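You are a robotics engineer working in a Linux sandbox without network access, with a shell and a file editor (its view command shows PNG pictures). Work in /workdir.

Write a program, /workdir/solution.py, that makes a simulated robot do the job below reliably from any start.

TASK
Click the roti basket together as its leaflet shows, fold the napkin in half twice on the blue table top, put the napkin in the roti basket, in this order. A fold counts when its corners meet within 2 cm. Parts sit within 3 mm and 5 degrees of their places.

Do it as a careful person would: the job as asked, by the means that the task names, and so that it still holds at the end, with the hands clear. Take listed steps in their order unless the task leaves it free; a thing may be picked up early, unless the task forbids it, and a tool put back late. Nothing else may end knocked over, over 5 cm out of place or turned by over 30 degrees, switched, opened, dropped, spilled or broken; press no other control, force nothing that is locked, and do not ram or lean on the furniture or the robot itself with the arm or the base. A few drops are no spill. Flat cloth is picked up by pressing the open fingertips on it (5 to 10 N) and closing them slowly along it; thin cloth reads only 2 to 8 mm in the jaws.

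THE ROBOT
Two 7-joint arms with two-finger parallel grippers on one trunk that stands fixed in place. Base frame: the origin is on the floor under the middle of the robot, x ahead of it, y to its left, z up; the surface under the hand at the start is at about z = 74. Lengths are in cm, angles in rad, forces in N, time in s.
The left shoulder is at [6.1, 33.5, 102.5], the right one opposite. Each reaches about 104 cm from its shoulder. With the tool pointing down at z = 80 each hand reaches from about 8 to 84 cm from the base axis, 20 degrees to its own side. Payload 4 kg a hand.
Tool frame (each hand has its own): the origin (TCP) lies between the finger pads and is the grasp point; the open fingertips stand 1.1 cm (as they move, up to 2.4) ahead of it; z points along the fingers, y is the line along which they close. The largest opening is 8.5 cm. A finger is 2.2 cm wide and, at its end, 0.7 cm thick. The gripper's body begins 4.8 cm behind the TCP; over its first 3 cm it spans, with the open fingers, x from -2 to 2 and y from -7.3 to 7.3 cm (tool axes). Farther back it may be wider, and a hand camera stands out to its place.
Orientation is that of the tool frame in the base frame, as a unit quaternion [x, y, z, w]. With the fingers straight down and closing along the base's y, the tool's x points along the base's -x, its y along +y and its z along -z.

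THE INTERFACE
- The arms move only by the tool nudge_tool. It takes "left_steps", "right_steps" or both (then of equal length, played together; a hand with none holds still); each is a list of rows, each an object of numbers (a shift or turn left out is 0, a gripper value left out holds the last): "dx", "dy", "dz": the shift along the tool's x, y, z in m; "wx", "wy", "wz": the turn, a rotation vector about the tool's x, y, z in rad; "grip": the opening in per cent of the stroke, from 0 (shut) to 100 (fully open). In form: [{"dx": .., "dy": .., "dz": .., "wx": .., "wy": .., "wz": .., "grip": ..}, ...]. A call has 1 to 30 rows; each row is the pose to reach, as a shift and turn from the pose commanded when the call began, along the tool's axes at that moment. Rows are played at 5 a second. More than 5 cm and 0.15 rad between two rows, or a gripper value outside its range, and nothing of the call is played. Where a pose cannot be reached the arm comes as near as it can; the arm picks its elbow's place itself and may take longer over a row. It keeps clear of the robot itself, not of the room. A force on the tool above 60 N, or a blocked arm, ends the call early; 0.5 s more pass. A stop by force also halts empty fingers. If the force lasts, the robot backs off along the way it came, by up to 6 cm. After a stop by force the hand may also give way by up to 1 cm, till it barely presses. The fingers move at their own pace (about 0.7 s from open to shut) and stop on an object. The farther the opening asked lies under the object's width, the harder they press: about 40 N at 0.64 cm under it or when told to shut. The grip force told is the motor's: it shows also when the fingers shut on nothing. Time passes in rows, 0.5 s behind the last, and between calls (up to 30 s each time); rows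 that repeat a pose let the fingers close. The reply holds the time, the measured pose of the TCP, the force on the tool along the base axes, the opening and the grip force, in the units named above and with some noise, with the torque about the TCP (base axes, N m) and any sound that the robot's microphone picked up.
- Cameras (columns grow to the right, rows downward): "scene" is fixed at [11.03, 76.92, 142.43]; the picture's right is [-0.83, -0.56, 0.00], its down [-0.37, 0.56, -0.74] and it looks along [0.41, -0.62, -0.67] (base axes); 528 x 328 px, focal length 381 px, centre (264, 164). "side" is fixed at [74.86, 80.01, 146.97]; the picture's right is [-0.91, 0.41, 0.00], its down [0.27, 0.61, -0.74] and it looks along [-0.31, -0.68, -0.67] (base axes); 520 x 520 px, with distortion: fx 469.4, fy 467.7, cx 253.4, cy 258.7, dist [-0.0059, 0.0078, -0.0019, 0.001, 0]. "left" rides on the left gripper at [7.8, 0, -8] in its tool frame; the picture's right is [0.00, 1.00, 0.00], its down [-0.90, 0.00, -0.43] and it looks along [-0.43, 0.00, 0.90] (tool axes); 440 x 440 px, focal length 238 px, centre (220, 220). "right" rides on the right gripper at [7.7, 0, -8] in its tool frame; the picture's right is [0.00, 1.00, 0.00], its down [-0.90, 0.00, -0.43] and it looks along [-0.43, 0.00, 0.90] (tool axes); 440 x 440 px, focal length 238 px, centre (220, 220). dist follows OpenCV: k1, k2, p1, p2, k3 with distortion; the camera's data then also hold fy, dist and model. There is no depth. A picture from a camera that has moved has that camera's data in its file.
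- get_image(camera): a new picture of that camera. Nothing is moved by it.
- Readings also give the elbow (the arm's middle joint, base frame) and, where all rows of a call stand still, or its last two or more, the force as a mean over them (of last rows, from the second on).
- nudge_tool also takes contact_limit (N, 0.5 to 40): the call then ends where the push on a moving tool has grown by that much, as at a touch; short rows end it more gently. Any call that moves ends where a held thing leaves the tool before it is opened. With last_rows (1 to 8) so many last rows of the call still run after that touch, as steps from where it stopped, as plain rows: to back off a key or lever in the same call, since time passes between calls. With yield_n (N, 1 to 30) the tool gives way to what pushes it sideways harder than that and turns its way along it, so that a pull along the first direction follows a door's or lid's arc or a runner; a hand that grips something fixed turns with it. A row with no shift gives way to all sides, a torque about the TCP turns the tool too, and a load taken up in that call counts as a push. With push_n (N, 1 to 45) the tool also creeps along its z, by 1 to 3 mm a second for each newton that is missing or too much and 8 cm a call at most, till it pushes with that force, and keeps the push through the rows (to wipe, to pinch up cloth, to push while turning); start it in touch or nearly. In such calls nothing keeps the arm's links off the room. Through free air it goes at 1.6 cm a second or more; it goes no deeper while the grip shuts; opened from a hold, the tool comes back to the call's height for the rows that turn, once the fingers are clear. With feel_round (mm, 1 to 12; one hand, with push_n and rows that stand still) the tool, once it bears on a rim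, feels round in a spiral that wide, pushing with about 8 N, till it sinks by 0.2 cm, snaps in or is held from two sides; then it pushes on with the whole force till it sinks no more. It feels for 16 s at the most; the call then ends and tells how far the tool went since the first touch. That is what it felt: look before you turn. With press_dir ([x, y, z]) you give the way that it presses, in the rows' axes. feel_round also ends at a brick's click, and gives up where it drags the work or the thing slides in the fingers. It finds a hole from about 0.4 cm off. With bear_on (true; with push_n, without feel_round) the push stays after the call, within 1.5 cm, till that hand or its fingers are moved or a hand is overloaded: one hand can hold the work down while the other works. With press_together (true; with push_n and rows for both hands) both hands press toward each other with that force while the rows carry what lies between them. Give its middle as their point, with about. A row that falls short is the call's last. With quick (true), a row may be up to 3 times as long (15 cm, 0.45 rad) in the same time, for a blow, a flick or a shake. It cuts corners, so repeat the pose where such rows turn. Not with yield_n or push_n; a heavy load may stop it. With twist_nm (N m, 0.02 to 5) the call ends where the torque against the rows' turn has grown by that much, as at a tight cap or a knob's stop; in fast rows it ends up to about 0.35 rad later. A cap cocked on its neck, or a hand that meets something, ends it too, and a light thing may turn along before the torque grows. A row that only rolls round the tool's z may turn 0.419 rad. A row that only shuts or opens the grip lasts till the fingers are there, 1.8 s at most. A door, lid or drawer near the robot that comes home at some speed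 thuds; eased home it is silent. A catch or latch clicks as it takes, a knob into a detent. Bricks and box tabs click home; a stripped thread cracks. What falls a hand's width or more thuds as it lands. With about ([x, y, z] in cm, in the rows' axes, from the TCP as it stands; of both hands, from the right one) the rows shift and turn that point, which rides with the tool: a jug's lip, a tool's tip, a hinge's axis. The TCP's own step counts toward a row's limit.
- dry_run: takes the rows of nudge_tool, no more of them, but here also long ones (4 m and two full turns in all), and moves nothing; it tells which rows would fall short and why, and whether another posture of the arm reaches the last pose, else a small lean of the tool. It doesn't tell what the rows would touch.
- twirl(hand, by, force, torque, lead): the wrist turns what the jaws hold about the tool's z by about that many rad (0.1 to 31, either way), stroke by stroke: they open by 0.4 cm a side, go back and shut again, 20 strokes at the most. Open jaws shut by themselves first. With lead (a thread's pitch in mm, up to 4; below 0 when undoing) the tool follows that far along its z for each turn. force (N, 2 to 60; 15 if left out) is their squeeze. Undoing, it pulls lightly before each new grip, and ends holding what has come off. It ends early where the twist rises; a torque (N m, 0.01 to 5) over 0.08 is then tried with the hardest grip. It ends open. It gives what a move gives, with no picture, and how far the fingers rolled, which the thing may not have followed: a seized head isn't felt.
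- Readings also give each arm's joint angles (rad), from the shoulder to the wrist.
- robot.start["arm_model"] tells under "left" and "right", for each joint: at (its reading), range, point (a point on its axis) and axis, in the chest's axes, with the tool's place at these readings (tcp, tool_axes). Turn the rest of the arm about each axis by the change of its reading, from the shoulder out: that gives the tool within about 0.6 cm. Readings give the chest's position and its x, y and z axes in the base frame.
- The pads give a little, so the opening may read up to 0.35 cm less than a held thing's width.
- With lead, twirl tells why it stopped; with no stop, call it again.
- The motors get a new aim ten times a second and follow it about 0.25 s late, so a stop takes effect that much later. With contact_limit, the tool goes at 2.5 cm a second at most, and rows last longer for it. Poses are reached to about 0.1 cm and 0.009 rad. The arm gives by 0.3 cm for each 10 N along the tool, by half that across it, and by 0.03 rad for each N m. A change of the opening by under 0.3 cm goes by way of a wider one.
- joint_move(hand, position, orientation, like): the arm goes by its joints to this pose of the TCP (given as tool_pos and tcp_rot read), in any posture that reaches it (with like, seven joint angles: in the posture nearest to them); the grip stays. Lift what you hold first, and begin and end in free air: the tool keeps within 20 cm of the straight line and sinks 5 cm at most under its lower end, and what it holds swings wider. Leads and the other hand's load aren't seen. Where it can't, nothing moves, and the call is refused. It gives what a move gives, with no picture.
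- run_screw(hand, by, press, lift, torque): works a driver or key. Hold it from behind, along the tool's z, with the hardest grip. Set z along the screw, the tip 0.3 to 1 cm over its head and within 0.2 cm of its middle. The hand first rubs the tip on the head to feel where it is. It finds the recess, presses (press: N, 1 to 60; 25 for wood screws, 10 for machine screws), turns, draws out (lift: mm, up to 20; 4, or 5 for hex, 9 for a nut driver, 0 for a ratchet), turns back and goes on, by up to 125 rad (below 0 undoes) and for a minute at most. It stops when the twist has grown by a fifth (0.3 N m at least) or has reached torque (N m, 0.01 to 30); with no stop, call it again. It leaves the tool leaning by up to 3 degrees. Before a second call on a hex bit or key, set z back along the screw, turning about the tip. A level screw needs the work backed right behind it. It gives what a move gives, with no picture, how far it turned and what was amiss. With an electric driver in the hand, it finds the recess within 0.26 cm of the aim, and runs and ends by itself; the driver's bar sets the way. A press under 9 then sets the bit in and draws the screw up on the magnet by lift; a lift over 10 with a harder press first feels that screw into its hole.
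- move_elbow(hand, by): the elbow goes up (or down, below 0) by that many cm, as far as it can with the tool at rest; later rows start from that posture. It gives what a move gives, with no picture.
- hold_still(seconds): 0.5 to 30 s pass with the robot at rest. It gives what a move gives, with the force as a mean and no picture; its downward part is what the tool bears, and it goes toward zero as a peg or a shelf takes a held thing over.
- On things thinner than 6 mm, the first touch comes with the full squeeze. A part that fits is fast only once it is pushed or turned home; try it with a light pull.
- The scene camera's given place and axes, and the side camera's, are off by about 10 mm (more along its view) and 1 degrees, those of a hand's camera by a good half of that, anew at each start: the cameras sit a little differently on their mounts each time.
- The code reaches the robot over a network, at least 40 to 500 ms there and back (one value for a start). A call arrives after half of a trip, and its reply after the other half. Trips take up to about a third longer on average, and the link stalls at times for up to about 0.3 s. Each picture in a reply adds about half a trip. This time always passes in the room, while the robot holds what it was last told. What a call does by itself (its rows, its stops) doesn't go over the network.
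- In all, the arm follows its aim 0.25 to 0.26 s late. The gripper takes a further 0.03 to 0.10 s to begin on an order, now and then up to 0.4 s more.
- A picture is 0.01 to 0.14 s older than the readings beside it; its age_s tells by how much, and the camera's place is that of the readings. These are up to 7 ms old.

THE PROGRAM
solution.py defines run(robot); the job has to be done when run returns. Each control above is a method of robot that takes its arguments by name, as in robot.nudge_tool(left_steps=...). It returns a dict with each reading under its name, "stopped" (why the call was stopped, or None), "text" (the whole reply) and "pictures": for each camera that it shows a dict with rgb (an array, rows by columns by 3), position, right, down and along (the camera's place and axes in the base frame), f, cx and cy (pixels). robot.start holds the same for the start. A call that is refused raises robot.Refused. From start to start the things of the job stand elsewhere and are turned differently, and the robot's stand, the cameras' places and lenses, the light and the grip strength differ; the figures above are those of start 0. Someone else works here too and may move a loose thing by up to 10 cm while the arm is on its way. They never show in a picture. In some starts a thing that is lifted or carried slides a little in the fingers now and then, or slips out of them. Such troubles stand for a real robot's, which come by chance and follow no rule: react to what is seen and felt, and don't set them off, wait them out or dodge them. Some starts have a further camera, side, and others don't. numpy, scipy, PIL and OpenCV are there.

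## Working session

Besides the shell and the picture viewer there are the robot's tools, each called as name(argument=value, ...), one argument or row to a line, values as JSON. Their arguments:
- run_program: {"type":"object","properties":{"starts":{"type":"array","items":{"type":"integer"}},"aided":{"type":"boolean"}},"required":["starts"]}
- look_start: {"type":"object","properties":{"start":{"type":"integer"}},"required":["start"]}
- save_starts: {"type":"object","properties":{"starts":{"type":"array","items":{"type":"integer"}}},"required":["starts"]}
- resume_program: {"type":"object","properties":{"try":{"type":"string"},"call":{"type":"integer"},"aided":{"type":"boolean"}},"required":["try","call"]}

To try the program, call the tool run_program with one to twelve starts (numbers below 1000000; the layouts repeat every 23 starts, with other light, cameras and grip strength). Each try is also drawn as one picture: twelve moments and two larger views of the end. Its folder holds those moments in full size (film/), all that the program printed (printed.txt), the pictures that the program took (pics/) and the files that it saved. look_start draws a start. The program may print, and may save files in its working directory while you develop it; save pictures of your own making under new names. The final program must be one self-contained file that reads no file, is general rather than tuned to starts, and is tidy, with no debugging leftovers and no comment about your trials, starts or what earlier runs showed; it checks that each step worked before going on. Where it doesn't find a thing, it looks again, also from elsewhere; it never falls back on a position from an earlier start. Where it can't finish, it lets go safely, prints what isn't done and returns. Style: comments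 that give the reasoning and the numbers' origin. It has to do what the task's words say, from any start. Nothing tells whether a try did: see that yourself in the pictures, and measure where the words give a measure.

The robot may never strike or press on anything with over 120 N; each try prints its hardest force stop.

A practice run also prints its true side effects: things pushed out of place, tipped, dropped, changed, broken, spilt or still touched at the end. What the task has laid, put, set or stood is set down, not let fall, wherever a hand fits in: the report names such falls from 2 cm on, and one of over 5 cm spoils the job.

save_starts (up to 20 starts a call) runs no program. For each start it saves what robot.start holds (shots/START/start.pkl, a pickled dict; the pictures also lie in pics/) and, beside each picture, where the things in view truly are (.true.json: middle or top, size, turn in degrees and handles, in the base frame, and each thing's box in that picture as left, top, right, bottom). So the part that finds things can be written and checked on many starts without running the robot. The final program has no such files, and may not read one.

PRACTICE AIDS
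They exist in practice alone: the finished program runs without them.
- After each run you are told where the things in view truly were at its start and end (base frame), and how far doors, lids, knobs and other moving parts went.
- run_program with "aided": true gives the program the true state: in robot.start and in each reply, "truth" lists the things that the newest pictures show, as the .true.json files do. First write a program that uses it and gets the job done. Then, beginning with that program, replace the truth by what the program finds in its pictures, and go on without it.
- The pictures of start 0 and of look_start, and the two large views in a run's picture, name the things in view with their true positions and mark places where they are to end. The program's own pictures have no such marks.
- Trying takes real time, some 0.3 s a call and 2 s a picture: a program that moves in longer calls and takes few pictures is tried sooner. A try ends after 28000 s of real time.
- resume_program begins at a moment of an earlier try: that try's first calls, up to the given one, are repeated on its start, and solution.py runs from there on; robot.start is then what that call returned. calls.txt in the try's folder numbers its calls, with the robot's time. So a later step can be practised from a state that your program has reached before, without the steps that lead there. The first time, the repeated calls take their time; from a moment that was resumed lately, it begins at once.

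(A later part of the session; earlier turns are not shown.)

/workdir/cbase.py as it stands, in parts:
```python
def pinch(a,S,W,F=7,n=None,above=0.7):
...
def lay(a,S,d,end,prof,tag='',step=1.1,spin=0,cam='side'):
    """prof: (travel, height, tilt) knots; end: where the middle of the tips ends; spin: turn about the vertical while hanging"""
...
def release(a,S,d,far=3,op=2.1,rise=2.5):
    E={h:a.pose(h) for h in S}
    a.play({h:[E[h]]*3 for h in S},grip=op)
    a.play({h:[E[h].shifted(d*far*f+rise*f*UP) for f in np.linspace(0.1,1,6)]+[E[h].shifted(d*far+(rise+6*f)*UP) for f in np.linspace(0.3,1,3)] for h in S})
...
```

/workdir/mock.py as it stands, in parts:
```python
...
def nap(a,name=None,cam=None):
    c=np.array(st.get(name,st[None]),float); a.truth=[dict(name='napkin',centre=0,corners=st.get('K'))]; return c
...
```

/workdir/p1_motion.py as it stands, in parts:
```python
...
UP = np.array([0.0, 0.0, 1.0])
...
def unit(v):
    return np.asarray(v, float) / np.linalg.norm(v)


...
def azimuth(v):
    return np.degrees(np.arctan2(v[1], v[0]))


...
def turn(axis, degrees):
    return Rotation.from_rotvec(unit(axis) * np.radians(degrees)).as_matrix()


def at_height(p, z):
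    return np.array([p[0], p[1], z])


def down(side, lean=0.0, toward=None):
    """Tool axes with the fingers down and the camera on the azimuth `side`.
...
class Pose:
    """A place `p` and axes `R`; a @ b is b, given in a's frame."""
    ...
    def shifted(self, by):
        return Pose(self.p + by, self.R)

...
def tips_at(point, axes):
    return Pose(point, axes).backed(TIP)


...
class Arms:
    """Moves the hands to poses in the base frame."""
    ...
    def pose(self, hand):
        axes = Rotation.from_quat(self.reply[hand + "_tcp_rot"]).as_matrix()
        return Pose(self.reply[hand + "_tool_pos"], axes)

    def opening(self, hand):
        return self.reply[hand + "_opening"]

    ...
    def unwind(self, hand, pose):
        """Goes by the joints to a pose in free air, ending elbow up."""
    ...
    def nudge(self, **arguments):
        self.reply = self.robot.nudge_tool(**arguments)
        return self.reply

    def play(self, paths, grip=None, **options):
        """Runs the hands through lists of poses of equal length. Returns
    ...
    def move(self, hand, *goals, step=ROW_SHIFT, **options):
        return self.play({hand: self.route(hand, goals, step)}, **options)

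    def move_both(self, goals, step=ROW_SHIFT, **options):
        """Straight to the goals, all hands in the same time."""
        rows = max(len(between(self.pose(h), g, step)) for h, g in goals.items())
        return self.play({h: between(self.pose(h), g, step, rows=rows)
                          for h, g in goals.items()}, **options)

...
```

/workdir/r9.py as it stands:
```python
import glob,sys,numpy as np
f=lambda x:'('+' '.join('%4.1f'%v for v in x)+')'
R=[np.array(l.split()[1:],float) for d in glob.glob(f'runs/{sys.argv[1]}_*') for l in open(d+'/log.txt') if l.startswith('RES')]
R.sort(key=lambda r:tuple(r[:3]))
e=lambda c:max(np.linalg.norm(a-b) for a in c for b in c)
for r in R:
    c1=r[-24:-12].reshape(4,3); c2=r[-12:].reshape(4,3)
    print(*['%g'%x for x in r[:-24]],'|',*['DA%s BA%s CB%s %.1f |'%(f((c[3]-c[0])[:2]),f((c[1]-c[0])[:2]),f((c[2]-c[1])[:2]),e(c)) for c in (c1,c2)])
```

View /workdir/v/a.png

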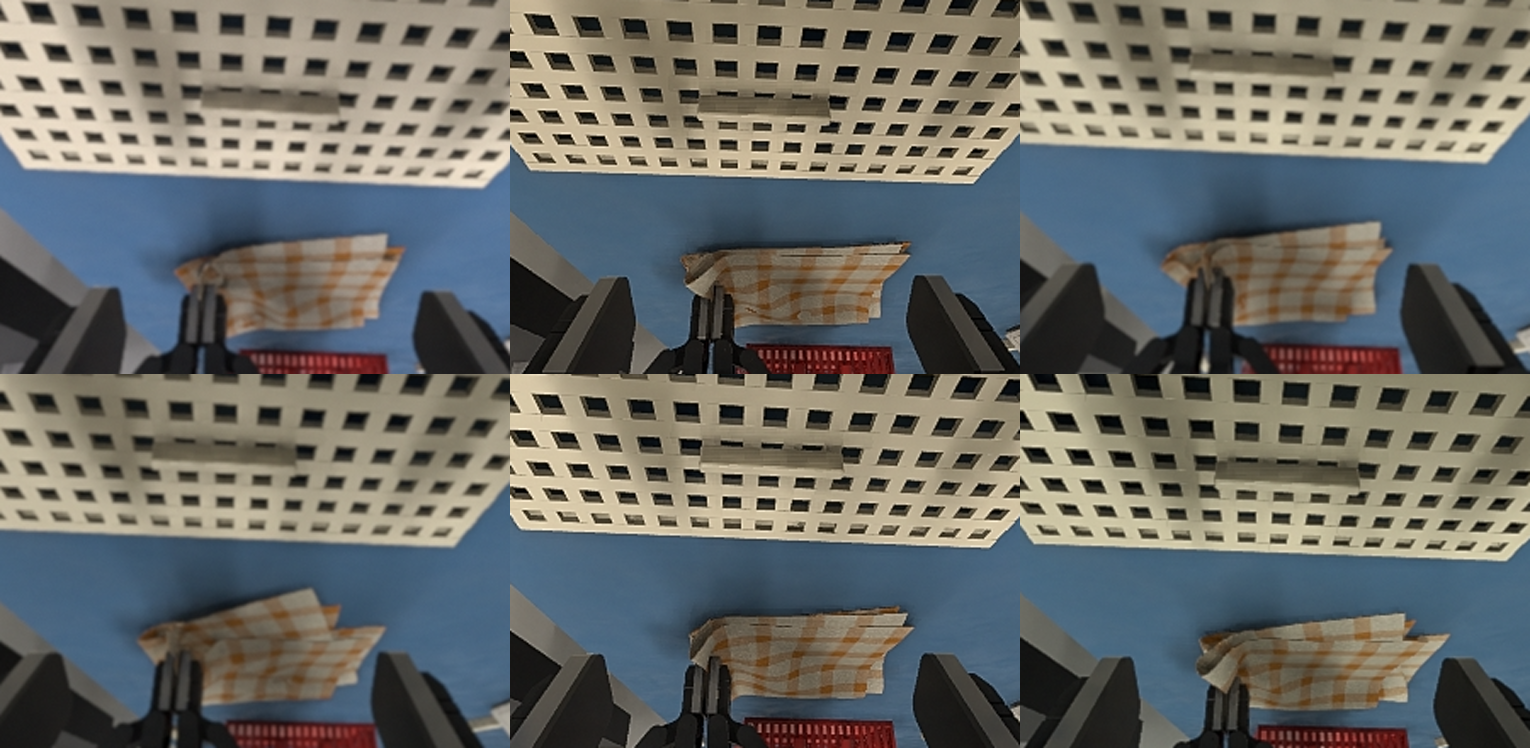

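```bash
cd /workdir && cat > c11.py <<'E'
def main(robot,k):
    a=Arms(robot); mir=k>=6; h,g=('left','right') if mir else ('right','left'); sg=-1 if mir else 1
    O=np.array([41,9 if mir else 3,74.]); W=4.2; ins=(3,1.5,4.3)[k%3]
    a.unwind('left',Pose([48,24,92],down(60))); a.unwind('right',Pose([48,-12,92],down(-60)))
    A,B,C,D=nap(a)
    ml,mr=(A+D)/2,(B+C)/2; u=unit(at_height(ml-mr,0)); yaw=azimuth(u); d=np.cross(UP,u)
    S={'left':tips_at(ml-ins*u,down(yaw)),'right':tips_at(mr+ins*u,down(yaw+180))}
    a.move_both({h:S[h].shifted(5*UP) for h in S},grip=W)
    pinch(a,S,W,n=12); c0=nap(a,'p1'); print('RES',-1,mir*1,ins,k,*np.ravel([A,B,C,D]),*c0.ravel())
    lay(a,S,d,O,[(0,17,0),(21,0.6,0)]); release(a,[g],d)
    a.move(g,Pose([42,42,92],down(80)) if g=='left' else Pose([42,-36,94],down(-80))); c1=nap(a,'f1')
    R0=S[h].R; r=np.linalg.norm(ml-mr)/2-ins
    def at(t,z): return tips_at(O+turn(UP,sg*t)@(-u*sg)*(np.sqrt(r*r-max(0,z-1.6)**2))+z*UP,turn(UP,sg*t)@R0)
    def go(*K,n=6): a.play({h:[at(*(np.array(k0)+f*(np.array(k1)-k0))) for k0,k1 in zip(K,K[1:]) for f in np.linspace(0,1,2+int(max(abs(k1[0]-k0[0])/n,abs(k1[1]-k0[1])/(n/4))))[1:]]})
    E=(180,1.6); CONE=[(0,0.7),(15,4),(45,6),(135,6),(165,4),E]
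    go(*CONE); c2=nap(a,'a0'); print('RES',0,mir*1,ins,a.opening(h),*c1.ravel(),*c2.ravel())
    release(a,[h],d); c3=nap(a,'f2'); R=a.pose(h).R; w=u*sg
    for rep in range(2):
        s=(c3-O)@w; top=c3[np.argmax(s)]; goal=np.sort(s)[1]-(0.0 if k//3%2 else 0.4)-0.4*rep
        P=lambda s_,z:tips_at(O+d*((top-O)@d+0.4)+w*(s_+1.1)+z*UP,R)
        a.move(h,P(s.max()+1.5,5),grip=0); a.move(h,P(s.max()+1.5,0.5),step=1.5); a.nudge(**{h+'_steps':[{}]*6},push_n=2); Q=a.pose(h)
        L=s.max()+1.5-goal
        a.play({h:[Q.shifted(-w*L*f) for f in np.linspace(0.1,1,10)]},push_n=2); c4=nap(a,f'sq{rep}')
        Q=a.pose(h); a.move(h,Q.shifted(w*1.5+0.3*UP),Q.shifted(w*2+6*UP),step=1); c5=nap(a,f'sr{rep}')
        print('RES',1+rep,mir*1,ins,k,*c3.ravel(),*c5.ravel()); c3=c5
E
cat p1_motion.py dev.py cbase.py c11.py > solution.py; cat mock.py | head -50
N="{None:[[36.2,22.2,74],[37.6,-8,74],[68,-7.3,74],[66.6,23,74]],'K':[[39,2,74],[54,2,74],[54,19,74],[39,19,74]]}"; python mock.py 5 0 "$N" | tail -5;  python mock.py 5 7 "$N" | tail -5
```

```text
"""Plays solution.py against a fake robot that only moves, and reports the worst strain."""
import pickle,sys,os,numpy as np
from scipy.spatial.transform import Rotation as Rot
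src=open('solution.py').read(); G={}; exec(src,G)
class R:
    def __init__(s,n):
        s.start=pickle.load(open(f'shots/{n}/start.pkl','rb')); s.r=dict(s.start); s.r.update(stopped=None,text=''); s.a=G['Arms'](s); s.n=0; s.worst={}
    def chk(s,h,P):
        st=s.a.strain(h,P)
        if st>s.worst.get((s.n,h),(0.75,))[0]: s.worst[s.n,h]=(round(st,2),P.p,np.array(s.a.posture(h,P)))
    def put(s,h,P): s.r[h+'_tool_pos']=P.p.tolist(); s.r[h+'_tcp_rot']=Rot.from_matrix(P.R).as_quat().tolist(); q=list(s.r[h+'_joint angles']); q[6]=np.radians(s.a.posture(h,P)[2])*s.a.roll_sign[h]; s.r[h+'_joint angles']=q
    def nudge_tool(s,**k):
        s.n+=1; s.a.reply=s.r
        for h in('left','right'):
            if h+'_steps' in k:
                P0=s.a.pose(h); assert len(k[h+'_steps'])<=30,'rows'; Q=P0
                for row in k[h+'_steps']:
                    P=P0@G['Pose']([100*row.get(x,0) for x in('dx','dy','dz')],Rot.from_rotvec([row.get(x,0) for x in('wx','wy','wz')]).as_matrix()); s.chk(h,P)
                    assert np.linalg.norm(P.p-Q.p)<5 and Rot.from_matrix(Q.R.T@P.R).magnitude()<0.15,'step'; Q=P
                s.put(h,P)
        return dict(s.r)
    def joint_move(s,hand,position,orientation,like):
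        s.n+=1; P=G['Pose'](position,Rot.from_quat(orientation).as_matrix()); s.chk(hand,P); s.put(hand,P); return dict(s.r)
r=R(int(sys.argv[1])); st=eval(sys.argv[3])
def nap(a,name=None,cam=None):
    c=np.array(st.get(name,st[None]),float); a.truth=[dict(name='napkin',centre=0,corners=st.get('K'))]; return c
G['nap']=nap; G['say']=lambda *a:None; G['shot']=lambda *a:None
G['main'](r,int(sys.argv[2]))
for k,v in r.worst.items(): print(k,*v)
RES -1 0 3 0 36.2 22.2 74.0 37.6 -8.0 74.0 68.0 -7.3 74.0 66.6 23.0 74.0 36.2 22.2 74.0 37.6 -8.0 74.0 68.0 -7.3 74.0 66.6 23.0 74.0
RES 0 0 3 8.54 36.2 22.2 74.0 37.6 -8.0 74.0 68.0 -7.3 74.0 66.6 23.0 74.0 36.2 22.2 74.0 37.6 -8.0 74.0 68.0 -7.3 74.0 66.6 23.0 74.0
RES 1 0 3 0 36.2 22.2 74.0 37.6 -8.0 74.0 68.0 -7.3 74.0 66.6 23.0 74.0 36.2 22.2 74.0 37.6 -8.0 74.0 68.0 -7.3 74.0 66.6 23.0 74.0
RES 2 0 3 0 36.2 22.2 74.0 37.6 -8.0 74.0 68.0 -7.3 74.0 66.6 23.0 74.0 36.2 22.2 74.0 37.6 -8.0 74.0 68.0 -7.3 74.0 66.6 23.0 74.0
(21, 'left') 1.3 [67.57 -6.7  76.92] [73.82 90.73 54.23]
(23, 'left') 1.7 [67.72 -9.92 81.42] [76.2  94.   52.25]
(24, 'left') 1.67 [67.72 -9.92 79.92] [76.02 92.88 52.25]
(25, 'left') 1.62 [67.72 -9.92 76.92] [75.74 90.62 52.25]
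(26, 'left') 1.3 [67.57 -6.66 76.92] [73.8  90.73 54.26]
```

run_program(
  starts=[5,28,51,74,97,120,143,166,189,212,235,258],
  aided=true,
)

```text
start 5: the program ran to its end; ended at 86 s after 36 calls; force stops 0; side effects: none; picture: runs/027_start5/film.png
truly, at the start (base frame, cm): roti basket middle [50.5, -26.1, 76.2], turned -97.0 degrees; steam grid middle [44.1, 32.6, 74.8], turned -93.0 degrees; steam grid middle [46.0, 51.4, 74.8], turned 115.0 degrees; basket handle middle [63.0, 43.8, 77.2], turned -90.0 degrees; rim trim middle [33.7, -25.5, 74.6], turned -94.0 degrees; basket handle middle [63.0, 36.8, 77.2], turned -90.0 degrees; rim trim middle [73.1, -18.4, 74.6], turned 63.0 degrees; napkin middle [52.6, 7.2, 74.0], its own corners [[36.2, 22.2, 74.1], [37.6, -8.0, 74.1], [68.0, -7.3, 74.2], [66.6, 23.0, 74.1]], 100% lying open; blue table top top [65.0, 3.3, 74.0], turned -90.0 degrees; roti basket top [50.5, -26.1, 75.2], turned -97.0 degrees; roti basket leaflet middle [83.1, 13.9, 87.3], turned -92.0 degrees
truly, at the end (base frame, cm): roti basket middle [50.5, -26.1, 76.2], turned -97.0 degrees; steam grid middle [44.1, 32.6, 74.8], turned -93.0 degrees; steam grid middle [46.0, 51.4, 74.8], turned 115.0 degrees; basket handle middle [63.0, 43.8, 77.2], turned -90.0 degrees; rim trim middle [33.7, -25.5, 74.6], turned -94.0 degrees; basket handle middle [63.0, 36.8, 77.2], turned -90.0 degrees; rim trim middle [73.1, -18.4, 74.6], turned 63.0 degrees; napkin middle [46.4, 11.3, 74.5], its own corners [[53.3, 18.9, 74.1], [53.7, 18.3, 74.6], [52.3, 19.8, 74.1], [52.6, 18.8, 74.2]], 27% lying open; blue table top top [65.0, 3.3, 74.0], turned -90.0 degrees; roti basket top [50.5, -26.1, 75.2], turned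 -97.0 degrees; roti basket leaflet middle [83.1, 13.9, 87.3], turned -92.0 degrees

start 28: the program ran to its end; ended at 91 s after 36 calls; force stops 0; side effects: none; picture: runs/027_start28/film.png
truly, at the start (base frame, cm): roti basket middle [50.5, -26.1, 76.2], turned -97.0 degrees; steam grid middle [44.1, 32.6, 74.8], turned -93.0 degrees; steam grid middle [46.0, 51.4, 74.8], turned 115.0 degrees; basket handle middle [63.0, 43.8, 77.2], turned -90.0 degrees; rim trim middle [33.7, -25.5, 74.6], turned -94.0 degrees; basket handle middle [63.0, 36.8, 77.2], turned -90.0 degrees; rim trim middle [73.1, -18.4, 74.6], turned 63.0 degrees; napkin middle [52.6, 7.2, 74.0], its own corners [[36.2, 22.2, 74.1], [37.6, -8.0, 74.1], [68.0, -7.3, 74.2], [66.6, 23.0, 74.1]], 100% lying open; blue table top top [65.0, 3.3, 74.0], turned -90.0 degrees; roti basket top [50.5, -26.1, 75.2], turned -97.0 degrees
truly, at the end (base frame, cm): roti basket middle [50.5, -26.1, 76.2], turned -97.0 degrees; steam grid middle [44.1, 32.6, 74.8], turned -93.0 degrees; steam grid middle [46.0, 51.4, 74.8], turned 115.0 degrees; basket handle middle [63.0, 43.8, 77.2], turned -90.0 degrees; rim trim middle [33.7, -25.5, 74.6], turned -94.0 degrees; basket handle middle [63.0, 36.8, 77.2], turned -90.0 degrees; rim trim middle [73.1, -18.4, 74.6], turned 63.0 degrees; napkin middle [46.6, 11.2, 74.5], its own corners [[53.8, 18.4, 74.1], [53.6, 18.2, 74.7], [52.7, 19.7, 74.1], [53.5, 18.2, 74.2]], 27% lying open; blue table top top [65.0, 3.3, 74.0], turned -90.0 degrees; roti basket top [50.5, -26.1, 75.2], turned -97.0 degrees; roti basket leaflet middle [83.1, 13.9, 87.3], turned -92.0 degrees

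start 51: the program ran to its end; ended at 83 s after 36 calls; force stops 0; side effects: none; picture: runs/027_start51/film.png
truly, at the start (base frame, cm): roti basket middle [50.4, -26.1, 76.2], turned -97.0 degrees; steam grid middle [44.1, 32.6, 74.8], turned -93.0 degrees; steam grid middle [46.0, 51.3, 74.8], turned 115.0 degrees; basket handle middle [63.0, 43.7, 77.2], turned -90.0 degrees; rim trim middle [33.7, -25.5, 74.6], turned -94.0 degrees; basket handle middle [63.0, 36.8, 77.2], turned -90.0 degrees; rim trim middle [73.1, -18.4, 74.6], turned 63.0 degrees; napkin middle [52.6, 7.2, 74.0], its own corners [[36.3, 22.2, 74.1], [37.6, -8.1, 74.1], [68.0, -7.3, 74.2], [66.6, 22.9, 74.1]], 100% lying open; blue table top top [65.0, 3.3, 74.0], turned -90.0 degrees; roti basket top [50.4, -26.1, 75.2], turned -97.0 degrees; roti basket leaflet middle [83.1, 13.9, 87.3], turned -92.0 degrees
truly, at the end (base frame, cm): roti basket middle [50.4, -26.1, 76.2], turned -97.0 degrees; steam grid middle [44.1, 32.6, 74.8], turned -93.0 degrees; steam grid middle [46.0, 51.3, 74.8], turned 115.0 degrees; basket handle middle [63.0, 43.7, 77.2], turned -90.0 degrees; rim trim middle [33.7, -25.5, 74.6], turned -94.0 degrees; basket handle middle [63.0, 36.8, 77.2], turned -90.0 degrees; rim trim middle [73.1, -18.4, 74.6], turned 63.0 degrees; napkin middle [46.3, 11.2, 74.5], its own corners [[53.4, 18.9, 74.1], [53.4, 18.2, 74.8], [52.4, 19.4, 74.1], [52.5, 18.8, 74.1]], 27% lying open; blue table top top [65.0, 3.3, 74.0], turned -90.0 degrees; roti basket leaflet middle [83.1, 13.9, 87.3], turned -92.0 degrees

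start 74: the program ran to its end; ended at 92 s after 36 calls; force stops 0; side effects: none; picture: runs/027_start74/film.png
truly, at the start (base frame, cm): roti basket middle [50.5, -26.1, 76.2], turned -97.0 degrees; steam grid middle [44.1, 32.6, 74.8], turned -93.0 degrees; steam grid middle [46.0, 51.4, 74.8], turned 115.0 degrees; basket handle middle [63.0, 43.8, 77.2], turned -90.0 degrees; rim trim middle [33.7, -25.5, 74.6], turned -94.0 degrees; basket handle middle [63.0, 36.8, 77.2], turned -90.0 degrees; rim trim middle [73.1, -18.4, 74.6], turned 63.0 degrees; napkin middle [52.6, 7.2, 74.0], its own corners [[36.2, 22.2, 74.1], [37.6, -8.0, 74.1], [68.0, -7.3, 74.2], [66.6, 23.0, 74.1]], 100% lying open; blue table top top [65.0, 3.3, 74.0], turned -90.0 degrees; roti basket top [50.5, -26.1, 75.2], turned -97.0 degrees; roti basket leaflet middle [83.1, 13.9, 87.3], turned -92.0 degrees
truly, at the end (base frame, cm): roti basket middle [50.5, -26.1, 76.2], turned -97.0 degrees; steam grid middle [44.1, 32.6, 74.8], turned -93.0 degrees; steam grid middle [46.0, 51.4, 74.8], turned 115.0 degrees; basket handle middle [63.0, 43.8, 77.2], turned -90.0 degrees; rim trim middle [33.7, -25.5, 74.6], turned -94.0 degrees; basket handle middle [63.0, 36.8, 77.2], turned -90.0 degrees; rim trim middle [73.1, -18.4, 74.6], turned 63.0 degrees; napkin middle [46.5, 11.2, 74.4], its own corners [[53.5, 18.7, 74.1], [54.0, 18.1, 74.5], [52.7, 19.6, 74.1], [52.8, 18.6, 74.2]], 27% lying open; blue table top top [65.0, 3.3, 74.0], turned -90.0 degrees; roti basket top [50.5, -26.1, 75.2], turned -97.0 degrees; roti basket leaflet middle [83.1, 13.9, 87.3], turned -92.0 degrees

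start 97: the program ran to its end; ended at 92 s after 36 calls; force stops 0; side effects: none; picture: runs/027_start97/film.png
truly, at the start (base frame, cm): roti basket middle [50.5, -26.1, 76.2], turned -97.0 degrees; steam grid middle [44.1, 32.6, 74.8], turned -93.0 degrees; steam grid middle [46.0, 51.4, 74.8], turned 115.0 degrees; basket handle middle [63.0, 43.8, 77.2], turned -90.0 degrees; rim trim middle [33.7, -25.5, 74.6], turned -94.0 degrees; basket handle middle [63.0, 36.8, 77.2], turned -90.0 degrees; rim trim middle [73.1, -18.4, 74.6], turned 63.0 degrees; napkin middle [52.6, 7.2, 74.0], its own corners [[36.2, 22.2, 74.1], [37.6, -8.0, 74.1], [68.0, -7.3, 74.2], [66.6, 23.0, 74.1]], 100% lying open; blue table top top [65.0, 3.3, 74.0], turned -90.0 degrees; roti basket top [50.5, -26.1, 75.2], turned -97.0 degrees; roti basket leaflet middle [83.1, 13.9, 87.3], turned -92.0 degrees
truly, at the end (base frame, cm): roti basket middle [50.5, -26.1, 76.2], turned -97.0 degrees; steam grid middle [44.1, 32.6, 74.8], turned -93.0 degrees; steam grid middle [46.0, 51.4, 74.8], turned 115.0 degrees; basket handle middle [63.0, 43.8, 77.2], turned -90.0 degrees; rim trim middle [33.7, -25.5, 74.6], turned -94.0 degrees; basket handle middle [63.0, 36.8, 77.2], turned -90.0 degrees; rim trim middle [73.1, -18.4, 74.6], turned 63.0 degrees; napkin middle [46.4, 11.4, 74.5], its own corners [[53.2, 18.7, 74.1], [53.4, 18.6, 74.6], [52.4, 20.1, 74.1], [52.8, 18.5, 74.2]], 27% lying open; blue table top top [65.0, 3.3, 74.0], turned -90.0 degrees; roti basket top [50.5, -26.1, 75.2], turned -97.0 degrees; roti basket leaflet middle [83.1, 13.9, 87.3], turned -92.0 degrees

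start 120: the program ran to its end; ended at 97 s after 36 calls; force stops 0; side effects: none; picture: runs/027_start120/film.png
truly, at the start (base frame, cm): roti basket middle [50.5, -26.1, 76.2], turned -97.0 degrees; steam grid middle [44.1, 32.6, 74.8], turned -93.0 degrees; steam grid middle [46.0, 51.4, 74.8], turned 115.0 degrees; basket handle middle [63.0, 43.8, 77.2], turned -90.0 degrees; rim trim middle [33.7, -25.5, 74.6], turned -94.0 degrees; basket handle middle [63.0, 36.8, 77.2], turned -90.0 degrees; rim trim middle [73.1, -18.4, 74.6], turned 63.0 degrees; napkin middle [52.6, 7.2, 74.0], its own corners [[36.2, 22.2, 74.1], [37.6, -8.0, 74.1], [68.0, -7.3, 74.2], [66.6, 23.0, 74.1]], 100% lying open; blue table top top [65.0, 3.3, 74.0], turned -90.0 degrees; roti basket top [50.5, -26.1, 75.2], turned -97.0 degrees; roti basket leaflet middle [83.1, 13.9, 87.3], turned -92.0 degrees
truly, at the end (base frame, cm): roti basket middle [50.5, -26.1, 76.2], turned -97.0 degrees; steam grid middle [44.1, 32.6, 74.8], turned -93.0 degrees; steam grid middle [46.0, 51.4, 74.8], turned 115.0 degrees; basket handle middle [63.0, 43.8, 77.2], turned -90.0 degrees; rim trim middle [33.7, -25.5, 74.6], turned -94.0 degrees; basket handle middle [63.0, 36.8, 77.2], turned -90.0 degrees; rim trim middle [73.1, -18.4, 74.6], turned 63.0 degrees; napkin middle [46.4, 11.2, 74.5], its own corners [[53.6, 18.8, 74.1], [53.7, 18.0, 74.6], [52.4, 19.5, 74.1], [52.6, 18.7, 74.2]], 27% lying open; blue table top top [65.0, 3.3, 74.0], turned -90.0 degrees; roti basket top [50.5, -26.1, 75.2], turned -97.0 degrees; roti basket leaflet middle [83.1, 13.9, 87.3], turned -92.0 degrees

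start 143: the program ran to its end; ended at 97 s after 36 calls; force stops 0; side effects: none; picture: runs/027_start143/film.png
truly, at the start (base frame, cm): roti basket middle [50.5, -26.1, 76.2], turned -97.0 degrees; steam grid middle [44.1, 32.6, 74.8], turned -93.0 degrees; steam grid middle [46.0, 51.4, 74.8], turned 115.0 degrees; basket handle middle [63.0, 43.8, 77.2], turned -90.0 degrees; rim trim middle [33.7, -25.5, 74.6], turned -94.0 degrees; basket handle middle [63.0, 36.8, 77.2], turned -90.0 degrees; rim trim middle [73.1, -18.4, 74.6], turned 63.0 degrees; napkin middle [52.6, 7.2, 74.0], its own corners [[36.2, 22.2, 74.1], [37.6, -8.0, 74.1], [68.0, -7.3, 74.2], [66.6, 23.0, 74.1]], 100% lying open; blue table top top [65.0, 3.3, 74.0], turned -90.0 degrees; roti basket top [50.5, -26.1, 75.2], turned -97.0 degrees; roti basket leaflet middle [83.1, 13.9, 87.3], turned -92.0 degrees
truly, at the end (base frame, cm): roti basket middle [50.5, -26.1, 76.2], turned -97.0 degrees; steam grid middle [44.1, 32.6, 74.8], turned -93.0 degrees; steam grid middle [46.0, 51.4, 74.8], turned 115.0 degrees; basket handle middle [63.0, 43.8, 77.2], turned -90.0 degrees; rim trim middle [33.7, -25.5, 74.6], turned -94.0 degrees; basket handle middle [63.0, 36.8, 77.2], turned -90.0 degrees; rim trim middle [73.1, -18.4, 74.6], turned 63.0 degrees; napkin middle [47.2, 1.7, 74.4], its own corners [[55.3, -4.9, 74.3], [55.1, -4.6, 74.1], [55.3, -4.8, 74.2], [53.3, -5.0, 74.3]], 27% lying open; blue table top top [65.0, 3.3, 74.0], turned -90.0 degrees; roti basket top [50.5, -26.1, 75.2], turned -97.0 degrees; roti basket leaflet middle [83.1, 13.9, 87.3], turned -92.0 degrees

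start 166: the program ran to its end; ended at 96 s after 36 calls; force stops 0; side effects: none; picture: runs/027_start166/film.png
truly, at the start (base frame, cm): roti basket middle [50.4, -26.1, 76.2], turned -97.0 degrees; steam grid middle [44.1, 32.6, 74.8], turned -93.0 degrees; steam grid middle [46.0, 51.3, 74.8], turned 115.0 degrees; basket handle middle [63.0, 43.7, 77.2], turned -90.0 degrees; rim trim middle [33.7, -25.5, 74.6], turned -94.0 degrees; basket handle middle [63.0, 36.8, 77.2], turned -90.0 degrees; rim trim middle [73.1, -18.4, 74.6], turned 63.0 degrees; napkin middle [52.6, 7.2, 74.0], its own corners [[36.3, 22.2, 74.1], [37.6, -8.1, 74.1], [68.0, -7.3, 74.2], [66.6, 22.9, 74.1]], 100% lying open; blue table top top [65.0, 3.3, 74.0], turned -90.0 degrees; roti basket top [50.4, -26.1, 75.2], turned -97.0 degrees; roti basket leaflet middle [83.1, 13.9, 87.3], turned -92.0 degrees
truly, at the end (base frame, cm): roti basket middle [50.4, -26.1, 76.2], turned -97.0 degrees; steam grid middle [44.1, 32.6, 74.8], turned -93.0 degrees; steam grid middle [46.0, 51.3, 74.8], turned 115.0 degrees; basket handle middle [63.0, 43.7, 77.2], turned -90.0 degrees; rim trim middle [33.7, -25.5, 74.6], turned -94.0 degrees; basket handle middle [63.0, 36.8, 77.2], turned -90.0 degrees; rim trim middle [73.1, -18.4, 74.6], turned 63.0 degrees; napkin middle [47.1, 1.5, 74.4], its own corners [[54.9, -5.7, 74.2], [54.9, -4.7, 74.1], [55.1, -5.2, 74.2], [52.6, -5.6, 74.2]], 27% lying open; blue table top top [65.0, 3.3, 74.0], turned -90.0 degrees; roti basket top [50.4, -26.1, 75.2], turned -97.0 degrees; roti basket leaflet middle [83.1, 13.9, 87.3], turned -92.0 degrees

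start 189: the program ran to its end; ended at 97 s after 36 calls; force stops 0; side effects: none; picture: runs/027_start189/film.png
truly, at the start (base frame, cm): roti basket middle [50.4, -26.1, 76.2], turned -97.0 degrees; steam grid middle [44.1, 32.6, 74.8], turned -93.0 degrees; steam grid middle [46.0, 51.3, 74.8], turned 115.0 degrees; basket handle middle [63.0, 43.7, 77.2], turned -90.0 degrees; rim trim middle [33.7, -25.5, 74.6], turned -94.0 degrees; basket handle middle [63.0, 36.8, 77.2], turned -90.0 degrees; rim trim middle [73.1, -18.4, 74.6], turned 63.0 degrees; napkin middle [52.6, 7.2, 74.0], its own corners [[36.3, 22.2, 74.1], [37.6, -8.1, 74.1], [68.0, -7.3, 74.2], [66.6, 22.9, 74.1]], 100% lying open; blue table top top [65.0, 3.3, 74.0], turned -90.0 degrees; roti basket top [50.4, -26.1, 75.2], turned -97.0 degrees
truly, at the end (base frame, cm): roti basket middle [50.4, -26.1, 76.2], turned -97.0 degrees; steam grid middle [44.1, 32.6, 74.8], turned -93.0 degrees; steam grid middle [46.0, 51.3, 74.8], turned 115.0 degrees; basket handle middle [63.0, 43.7, 77.2], turned -90.0 degrees; rim trim middle [33.7, -25.5, 74.6], turned -94.0 degrees; basket handle middle [63.0, 36.8, 77.2], turned -90.0 degrees; rim trim middle [73.1, -18.4, 74.6], turned 63.0 degrees; napkin middle [47.0, 1.7, 74.4], its own corners [[55.4, -4.7, 74.3], [54.7, -4.6, 74.1], [54.9, -4.8, 74.2], [52.9, -5.2, 74.2]], 27% lying open; blue table top top [65.0, 3.3, 74.0], turned -90.0 degrees; roti basket top [50.4, -26.1, 75.2], turned -97.0 degrees; roti basket leaflet middle [83.1, 13.9, 87.3], turned -92.0 degrees

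start 212: the program ran to its end; ended at 100 s after 36 calls; force stops 0; side effects: none; picture: runs/027_start212/film.png
truly, at the start (base frame, cm): roti basket middle [50.5, -26.1, 76.2], turned -97.0 degrees; steam grid middle [44.1, 32.6, 74.8], turned -93.0 degrees; steam grid middle [46.0, 51.4, 74.8], turned 115.0 degrees; basket handle middle [63.0, 43.8, 77.2], turned -90.0 degrees; rim trim middle [33.7, -25.5, 74.6], turned -94.0 degrees; basket handle middle [63.0, 36.8, 77.2], turned -90.0 degrees; rim trim middle [73.1, -18.4, 74.6], turned 63.0 degrees; napkin middle [52.6, 7.2, 74.0], its own corners [[36.2, 22.2, 74.1], [37.6, -8.0, 74.1], [68.0, -7.3, 74.2], [66.6, 23.0, 74.1]], 100% lying open; blue table top top [65.0, 3.3, 74.0], turned -90.0 degrees; roti basket top [50.5, -26.1, 75.2], turned -97.0 degrees; roti basket leaflet middle [83.1, 13.9, 87.3], turned -92.0 degrees
truly, at the end (base frame, cm): roti basket middle [50.5, -26.1, 76.2], turned -97.0 degrees; steam grid middle [44.1, 32.6, 74.8], turned -93.0 degrees; steam grid middle [46.0, 51.4, 74.8], turned 115.0 degrees; basket handle middle [63.0, 43.8, 77.2], turned -90.0 degrees; rim trim middle [33.7, -25.5, 74.6], turned -94.0 degrees; basket handle middle [63.0, 36.8, 77.2], turned -90.0 degrees; rim trim middle [73.1, -18.4, 74.6], turned 63.0 degrees; napkin middle [47.3, 1.4, 74.5], its own corners [[55.1, -5.5, 74.3], [54.9, -5.2, 74.1], [55.1, -5.5, 74.2], [53.3, -5.7, 74.2]], 28% lying open; blue table top top [65.0, 3.3, 74.0], turned -90.0 degrees; roti basket top [50.5, -26.1, 75.2], turned -97.0 degrees; roti basket leaflet middle [83.1, 13.9, 87.3], turned -92.0 degrees

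start 235: the program ran to its end; ended at 92 s after 36 calls; force stops 0; side effects: none; picture: runs/027_start235/film.png
truly, at the start (base frame, cm): roti basket middle [50.5, -26.1, 76.2], turned -97.0 degrees; steam grid middle [44.1, 32.6, 74.8], turned -93.0 degrees; steam grid middle [46.0, 51.4, 74.8], turned 115.0 degrees; basket handle middle [63.0, 43.8, 77.2], turned -90.0 degrees; rim trim middle [33.7, -25.5, 74.6], turned -94.0 degrees; basket handle middle [63.0, 36.8, 77.2], turned -90.0 degrees; rim trim middle [73.1, -18.4, 74.6], turned 63.0 degrees; napkin middle [52.6, 7.2, 74.0], its own corners [[36.2, 22.2, 74.1], [37.6, -8.0, 74.1], [68.0, -7.3, 74.2], [66.6, 23.0, 74.1]], 100% lying open; blue table top top [65.0, 3.3, 74.0], turned -90.0 degrees; roti basket top [50.5, -26.1, 75.2], turned -97.0 degrees
truly, at the end (base frame, cm): roti basket middle [50.5, -26.1, 76.2], turned -97.0 degrees; steam grid middle [44.1, 32.6, 74.8], turned -93.0 degrees; steam grid middle [46.0, 51.4, 74.8], turned 115.0 degrees; basket handle middle [63.0, 43.8, 77.2], turned -90.0 degrees; rim trim middle [33.7, -25.5, 74.6], turned -94.0 degrees; basket handle middle [63.0, 36.8, 77.2], turned -90.0 degrees; rim trim middle [73.1, -18.4, 74.6], turned 63.0 degrees; napkin middle [47.4, 1.3, 74.6], its own corners [[55.4, -5.5, 74.3], [54.8, -5.1, 74.1], [55.3, -5.4, 74.2], [53.5, -5.6, 74.2]], 26% lying open; blue table top top [65.0, 3.3, 74.0], turned -90.0 degrees; roti basket top [50.5, -26.1, 75.2], turned -97.0 degrees; roti basket leaflet middle [83.1, 13.9, 87.3], turned -92.0 degrees

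start 258: the program ran to its end; ended at 90 s after 36 calls; force stops 0; side effects: none; picture: runs/027_start258/film.png
truly, at the start (base frame, cm): roti basket middle [50.5, -26.1, 76.2], turned -97.0 degrees; steam grid middle [44.1, 32.6, 74.8], turned -93.0 degrees; steam grid middle [46.0, 51.4, 74.8], turned 115.0 degrees; basket handle middle [63.0, 43.8, 77.2], turned -90.0 degrees; rim trim middle [33.7, -25.5, 74.6], turned -94.0 degrees; basket handle middle [63.0, 36.8, 77.2], turned -90.0 degrees; rim trim middle [73.1, -18.4, 74.6], turned 63.0 degrees; napkin middle [52.6, 7.2, 74.0], its own corners [[36.2, 22.2, 74.1], [37.6, -8.0, 74.1], [68.0, -7.3, 74.2], [66.6, 23.0, 74.1]], 100% lying open; blue table top top [65.0, 3.3, 74.0], turned -90.0 degrees; roti basket top [50.5, -26.1, 75.2], turned -97.0 degrees; roti basket leaflet middle [83.1, 13.9, 87.3], turned -92.0 degrees
truly, at the end (base frame, cm): roti basket middle [50.5, -26.1, 76.2], turned -97.0 degrees; steam grid middle [44.1, 32.6, 74.8], turned -93.0 degrees; steam grid middle [46.0, 51.4, 74.8], turned 115.0 degrees; basket handle middle [63.0, 43.8, 77.2], turned -90.0 degrees; rim trim middle [33.7, -25.5, 74.6], turned -94.0 degrees; basket handle middle [63.0, 36.8, 77.2], turned -90.0 degrees; rim trim middle [73.1, -18.4, 74.6], turned 63.0 degrees; napkin middle [47.1, 1.4, 74.4], its own corners [[55.4, -5.1, 74.3], [54.3, -5.3, 74.1], [55.0, -5.5, 74.2], [53.0, -5.7, 74.2]], 27% lying open; blue table top top [65.0, 3.3, 74.0], turned -90.0 degrees; roti basket top [50.5, -26.1, 75.2], turned -97.0 degrees; roti basket leaflet middle [83.1, 13.9, 87.3], turned -92.0 degrees
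```

```bash
cd /workdir && python r9.py 027 | grep -v "^-1"
```

```text
0 0 1.5 0.2 | DA( 0.0 -0.5) BA( 1.5 -30.3) CB( 0.4 -0.4) 30.8 | DA(-0.3 -0.4) BA( 0.2 -0.3) CB(-1.0  1.7) 2.0 |
0 0 1.5 0.19 | DA(-0.2 -0.5) BA( 1.3 -30.3) CB( 0.3 -0.4) 30.7 | DA(-0.3 -0.5) BA(-0.1 -0.4) CB(-1.1  1.6) 2.0 |
0 0 3 0.2 | DA(-0.4 -0.4) BA( 1.4 -30.2) CB( 0.3 -0.3) 30.5 | DA(-0.6 -0.3) BA( 0.4 -0.9) CB(-1.2  1.6) 2.0 |
0 0 3 0.14 | DA(-0.6 -0.4) BA( 1.5 -30.3) CB( 0.3 -0.2) 30.6 | DA(-0.7 -0.3) BA( 0.3 -0.9) CB(-1.4  1.6) 2.1 |
0 0 4.3 0.19 | DA(-0.7 -0.3) BA( 1.1 -30.3) CB( 0.4 -0.1) 30.4 | DA(-1.0 -0.2) BA(-0.2 -0.9) CB(-1.0  1.4) 1.7 |
0 0 4.3 0.21 | DA(-0.8 -0.1) BA( 0.6 -30.2) CB( 0.6  0.0) 30.2 | DA(-1.0 -0.1) BA( 0.1 -0.9) CB(-1.4  1.6) 2.1 |
0 1 1.5 0.21 | DA(-0.2 -0.4) BA( 1.3 -30.3) CB( 0.6 -0.3) 30.7 | DA(-1.7  0.3) BA(-0.5  1.0) CB( 0.5 -0.5) 1.7 |
0 1 1.5 0.21 | DA(-0.2 -0.5) BA( 1.4 -30.3) CB( 0.2 -0.4) 30.7 | DA(-2.1  0.1) BA( 0.0  1.4) CB( 0.3 -0.6) 2.5 |
0 1 3 0.21 | DA(-0.7 -0.3) BA( 1.4 -30.3) CB( 0.4 -0.2) 30.6 | DA(-1.9  0.4) BA(-0.3  0.8) CB( 0.2 -0.3) 1.9 |
0 1 3 0.22 | DA(-0.4 -0.5) BA( 1.4 -30.3) CB( 0.3 -0.4) 30.7 | DA(-1.9  0.4) BA(-0.3  0.9) CB( 0.2 -0.5) 1.9 |
0 1 4.3 0.18 | DA(-0.6 -0.4) BA( 1.0 -30.3) CB( 0.3  0.0) 30.3 | DA(-2.5 -0.2) BA(-0.8  0.5) CB( 0.2 -0.3) 2.5 |
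0 1 4.3 0.2 | DA(-0.6 -0.1) BA( 0.6 -30.3) CB( 0.8  0.1) 30.3 | DA(-2.5 -0.4) BA(-1.1 -0.2) CB( 0.6 -0.2) 2.5 |
1 0 1.5 4 | DA(-0.3 -0.4) BA( 0.3 -0.3) CB(-1.0  1.7) 2.0 | DA(-0.3 -0.3) BA( 0.3 -0.2) CB(-1.0  1.5) 1.8 |
1 0 1.5 1 | DA(-0.3 -0.5) BA(-0.1 -0.4) CB(-1.0  1.6) 1.9 | DA(-0.3 -0.3) BA(-0.2 -0.2) CB(-1.0  1.4) 1.8 |
1 0 3 3 | DA(-0.6 -0.3) BA( 0.5 -0.9) CB(-1.2  1.6) 2.0 | DA(-0.6 -0.2) BA( 0.5 -0.8) CB(-1.2  1.5) 2.0 |
1 0 3 0 | DA(-0.7 -0.3) BA( 0.3 -0.9) CB(-1.4  1.6) 2.1 | DA(-0.8 -0.1) BA( 0.2 -0.6) CB(-1.4  1.5) 2.1 |
1 0 4.3 2 | DA(-1.0 -0.2) BA(-0.2 -0.9) CB(-0.9  1.4) 1.7 | DA(-1.0 -0.1) BA(-0.1 -0.7) CB(-1.0  1.1) 1.6 |
1 0 4.3 5 | DA(-1.0 -0.1) BA( 0.1 -0.9) CB(-1.3  1.6) 2.1 | DA(-1.0 -0.1) BA( 0.1 -0.9) CB(-1.3  1.4) 2.0 |
1 1 1.5 10 | DA(-1.7  0.2) BA(-0.6  0.9) CB( 0.6 -0.5) 1.7 | DA(-1.7 -0.1) BA(-0.6  0.6) CB( 0.6 -0.4) 1.7 |
1 1 1.5 7 | DA(-2.1  0.1) BA( 0.0  1.4) CB( 0.3 -0.6) 2.5 | DA(-2.1 -0.4) BA( 0.0  0.9) CB( 0.3 -0.4) 2.6 |
1 1 3 6 | DA(-1.8  0.2) BA(-0.2  0.6) CB( 0.2 -0.3) 1.8 | DA(-1.9 -0.2) BA(-0.3  0.3) CB( 0.3 -0.2) 1.9 |
1 1 3 9 | DA(-1.8  0.1) BA(-0.2  0.6) CB( 0.3 -0.5) 1.9 | DA(-1.8  0.0) BA(-0.2  0.5) CB( 0.3 -0.5) 1.9 |
1 1 4.3 8 | DA(-2.3 -0.3) BA(-0.6  0.4) CB( 0.2 -0.3) 2.3 | DA(-2.5  0.0) BA(-0.6  0.3) CB( 0.2 -0.1) 2.5 |
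1 1 4.3 11 | DA(-2.4 -0.5) BA(-1.0 -0.3) CB( 0.6 -0.2) 2.5 | DA(-2.4 -0.5) BA(-1.0 -0.3) CB( 0.6 -0.2) 2.5 |
2 0 1.5 4 | DA(-0.3 -0.3) BA( 0.3 -0.2) CB(-1.0  1.5) 1.8 | DA(-0.4 -0.2) BA( 0.2 -0.1) CB(-1.0  1.5) 1.9 |
2 0 1.5 1 | DA(-0.3 -0.3) BA(-0.2 -0.2) CB(-1.0  1.4) 1.8 | DA(-0.3 -0.2) BA(-0.2 -0.2) CB(-0.9  1.5) 1.8 |
2 0 3 3 | DA(-0.6 -0.2) BA( 0.5 -0.8) CB(-1.2  1.5) 2.0 | DA(-0.7 -0.1) BA( 0.5 -0.6) CB(-1.3  1.5) 2.0 |
2 0 3 0 | DA(-0.8 -0.1) BA( 0.2 -0.6) CB(-1.4  1.5) 2.1 | DA(-0.7 -0.1) BA( 0.4 -0.6) CB(-1.4  1.5) 2.1 |
2 0 4.3 2 | DA(-1.0 -0.1) BA(-0.1 -0.7) CB(-1.0  1.1) 1.6 | DA(-0.9 -0.1) BA( 0.0 -0.7) CB(-1.0  1.2) 1.7 |
2 0 4.3 5 | DA(-1.0 -0.1) BA( 0.1 -0.9) CB(-1.3  1.4) 2.0 | DA(-1.0 -0.1) BA( 0.1 -0.8) CB(-1.3  1.5) 2.0 |
2 1 1.5 10 | DA(-1.7 -0.1) BA(-0.6  0.6) CB( 0.6 -0.4) 1.7 | DA(-1.9 -0.1) BA(-0.6  0.4) CB( 0.5 -0.3) 1.9 |
2 1 1.5 7 | DA(-2.1 -0.4) BA( 0.0  0.9) CB( 0.3 -0.4) 2.6 | DA(-2.3  0.1) BA( 0.0  1.0) CB( 0.2 -0.5) 2.5 |
2 1 3 6 | DA(-1.9 -0.2) BA(-0.3  0.3) CB( 0.3 -0.2) 1.9 | DA(-2.0 -0.1) BA(-0.2  0.3) CB( 0.2 -0.2) 2.0 |
2 1 3 9 | DA(-1.8  0.0) BA(-0.2  0.5) CB( 0.3 -0.5) 1.9 | DA(-1.8 -0.2) BA(-0.2  0.3) CB( 0.2 -0.3) 1.8 |
2 1 4.3 8 | DA(-2.5  0.0) BA(-0.6  0.3) CB( 0.2 -0.1) 2.5 | DA(-2.5 -0.5) BA(-0.7  0.1) CB( 0.2 -0.2) 2.6 |
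2 1 4.3 11 | DA(-2.4 -0.5) BA(-1.0 -0.3) CB( 0.6 -0.2) 2.5 | DA(-2.4 -0.6) BA(-1.1 -0.2) CB( 0.7 -0.2) 2.5 |
```

```bash
cd /workdir && python - <<'E'
import cv2,numpy as np
rows=[]
for s in (5,97,258):
    r=[]
    for n in ('f1','a0','a1'):
        im=cv2.imread(f'runs/026_start{s}/{n}.png')[::-1,::-1]
        r.append(cv2.resize(im[130:250,110:350] if n!='f1' else im[130:250,110:350],None,fx=2.5,fy=2.5,interpolation=cv2.INTER_CUBIC))
    rows.append(np.hstack(r))
cv2.imwrite('v/a.png',np.vstack(rows))
E
```

```text
(no output)
```

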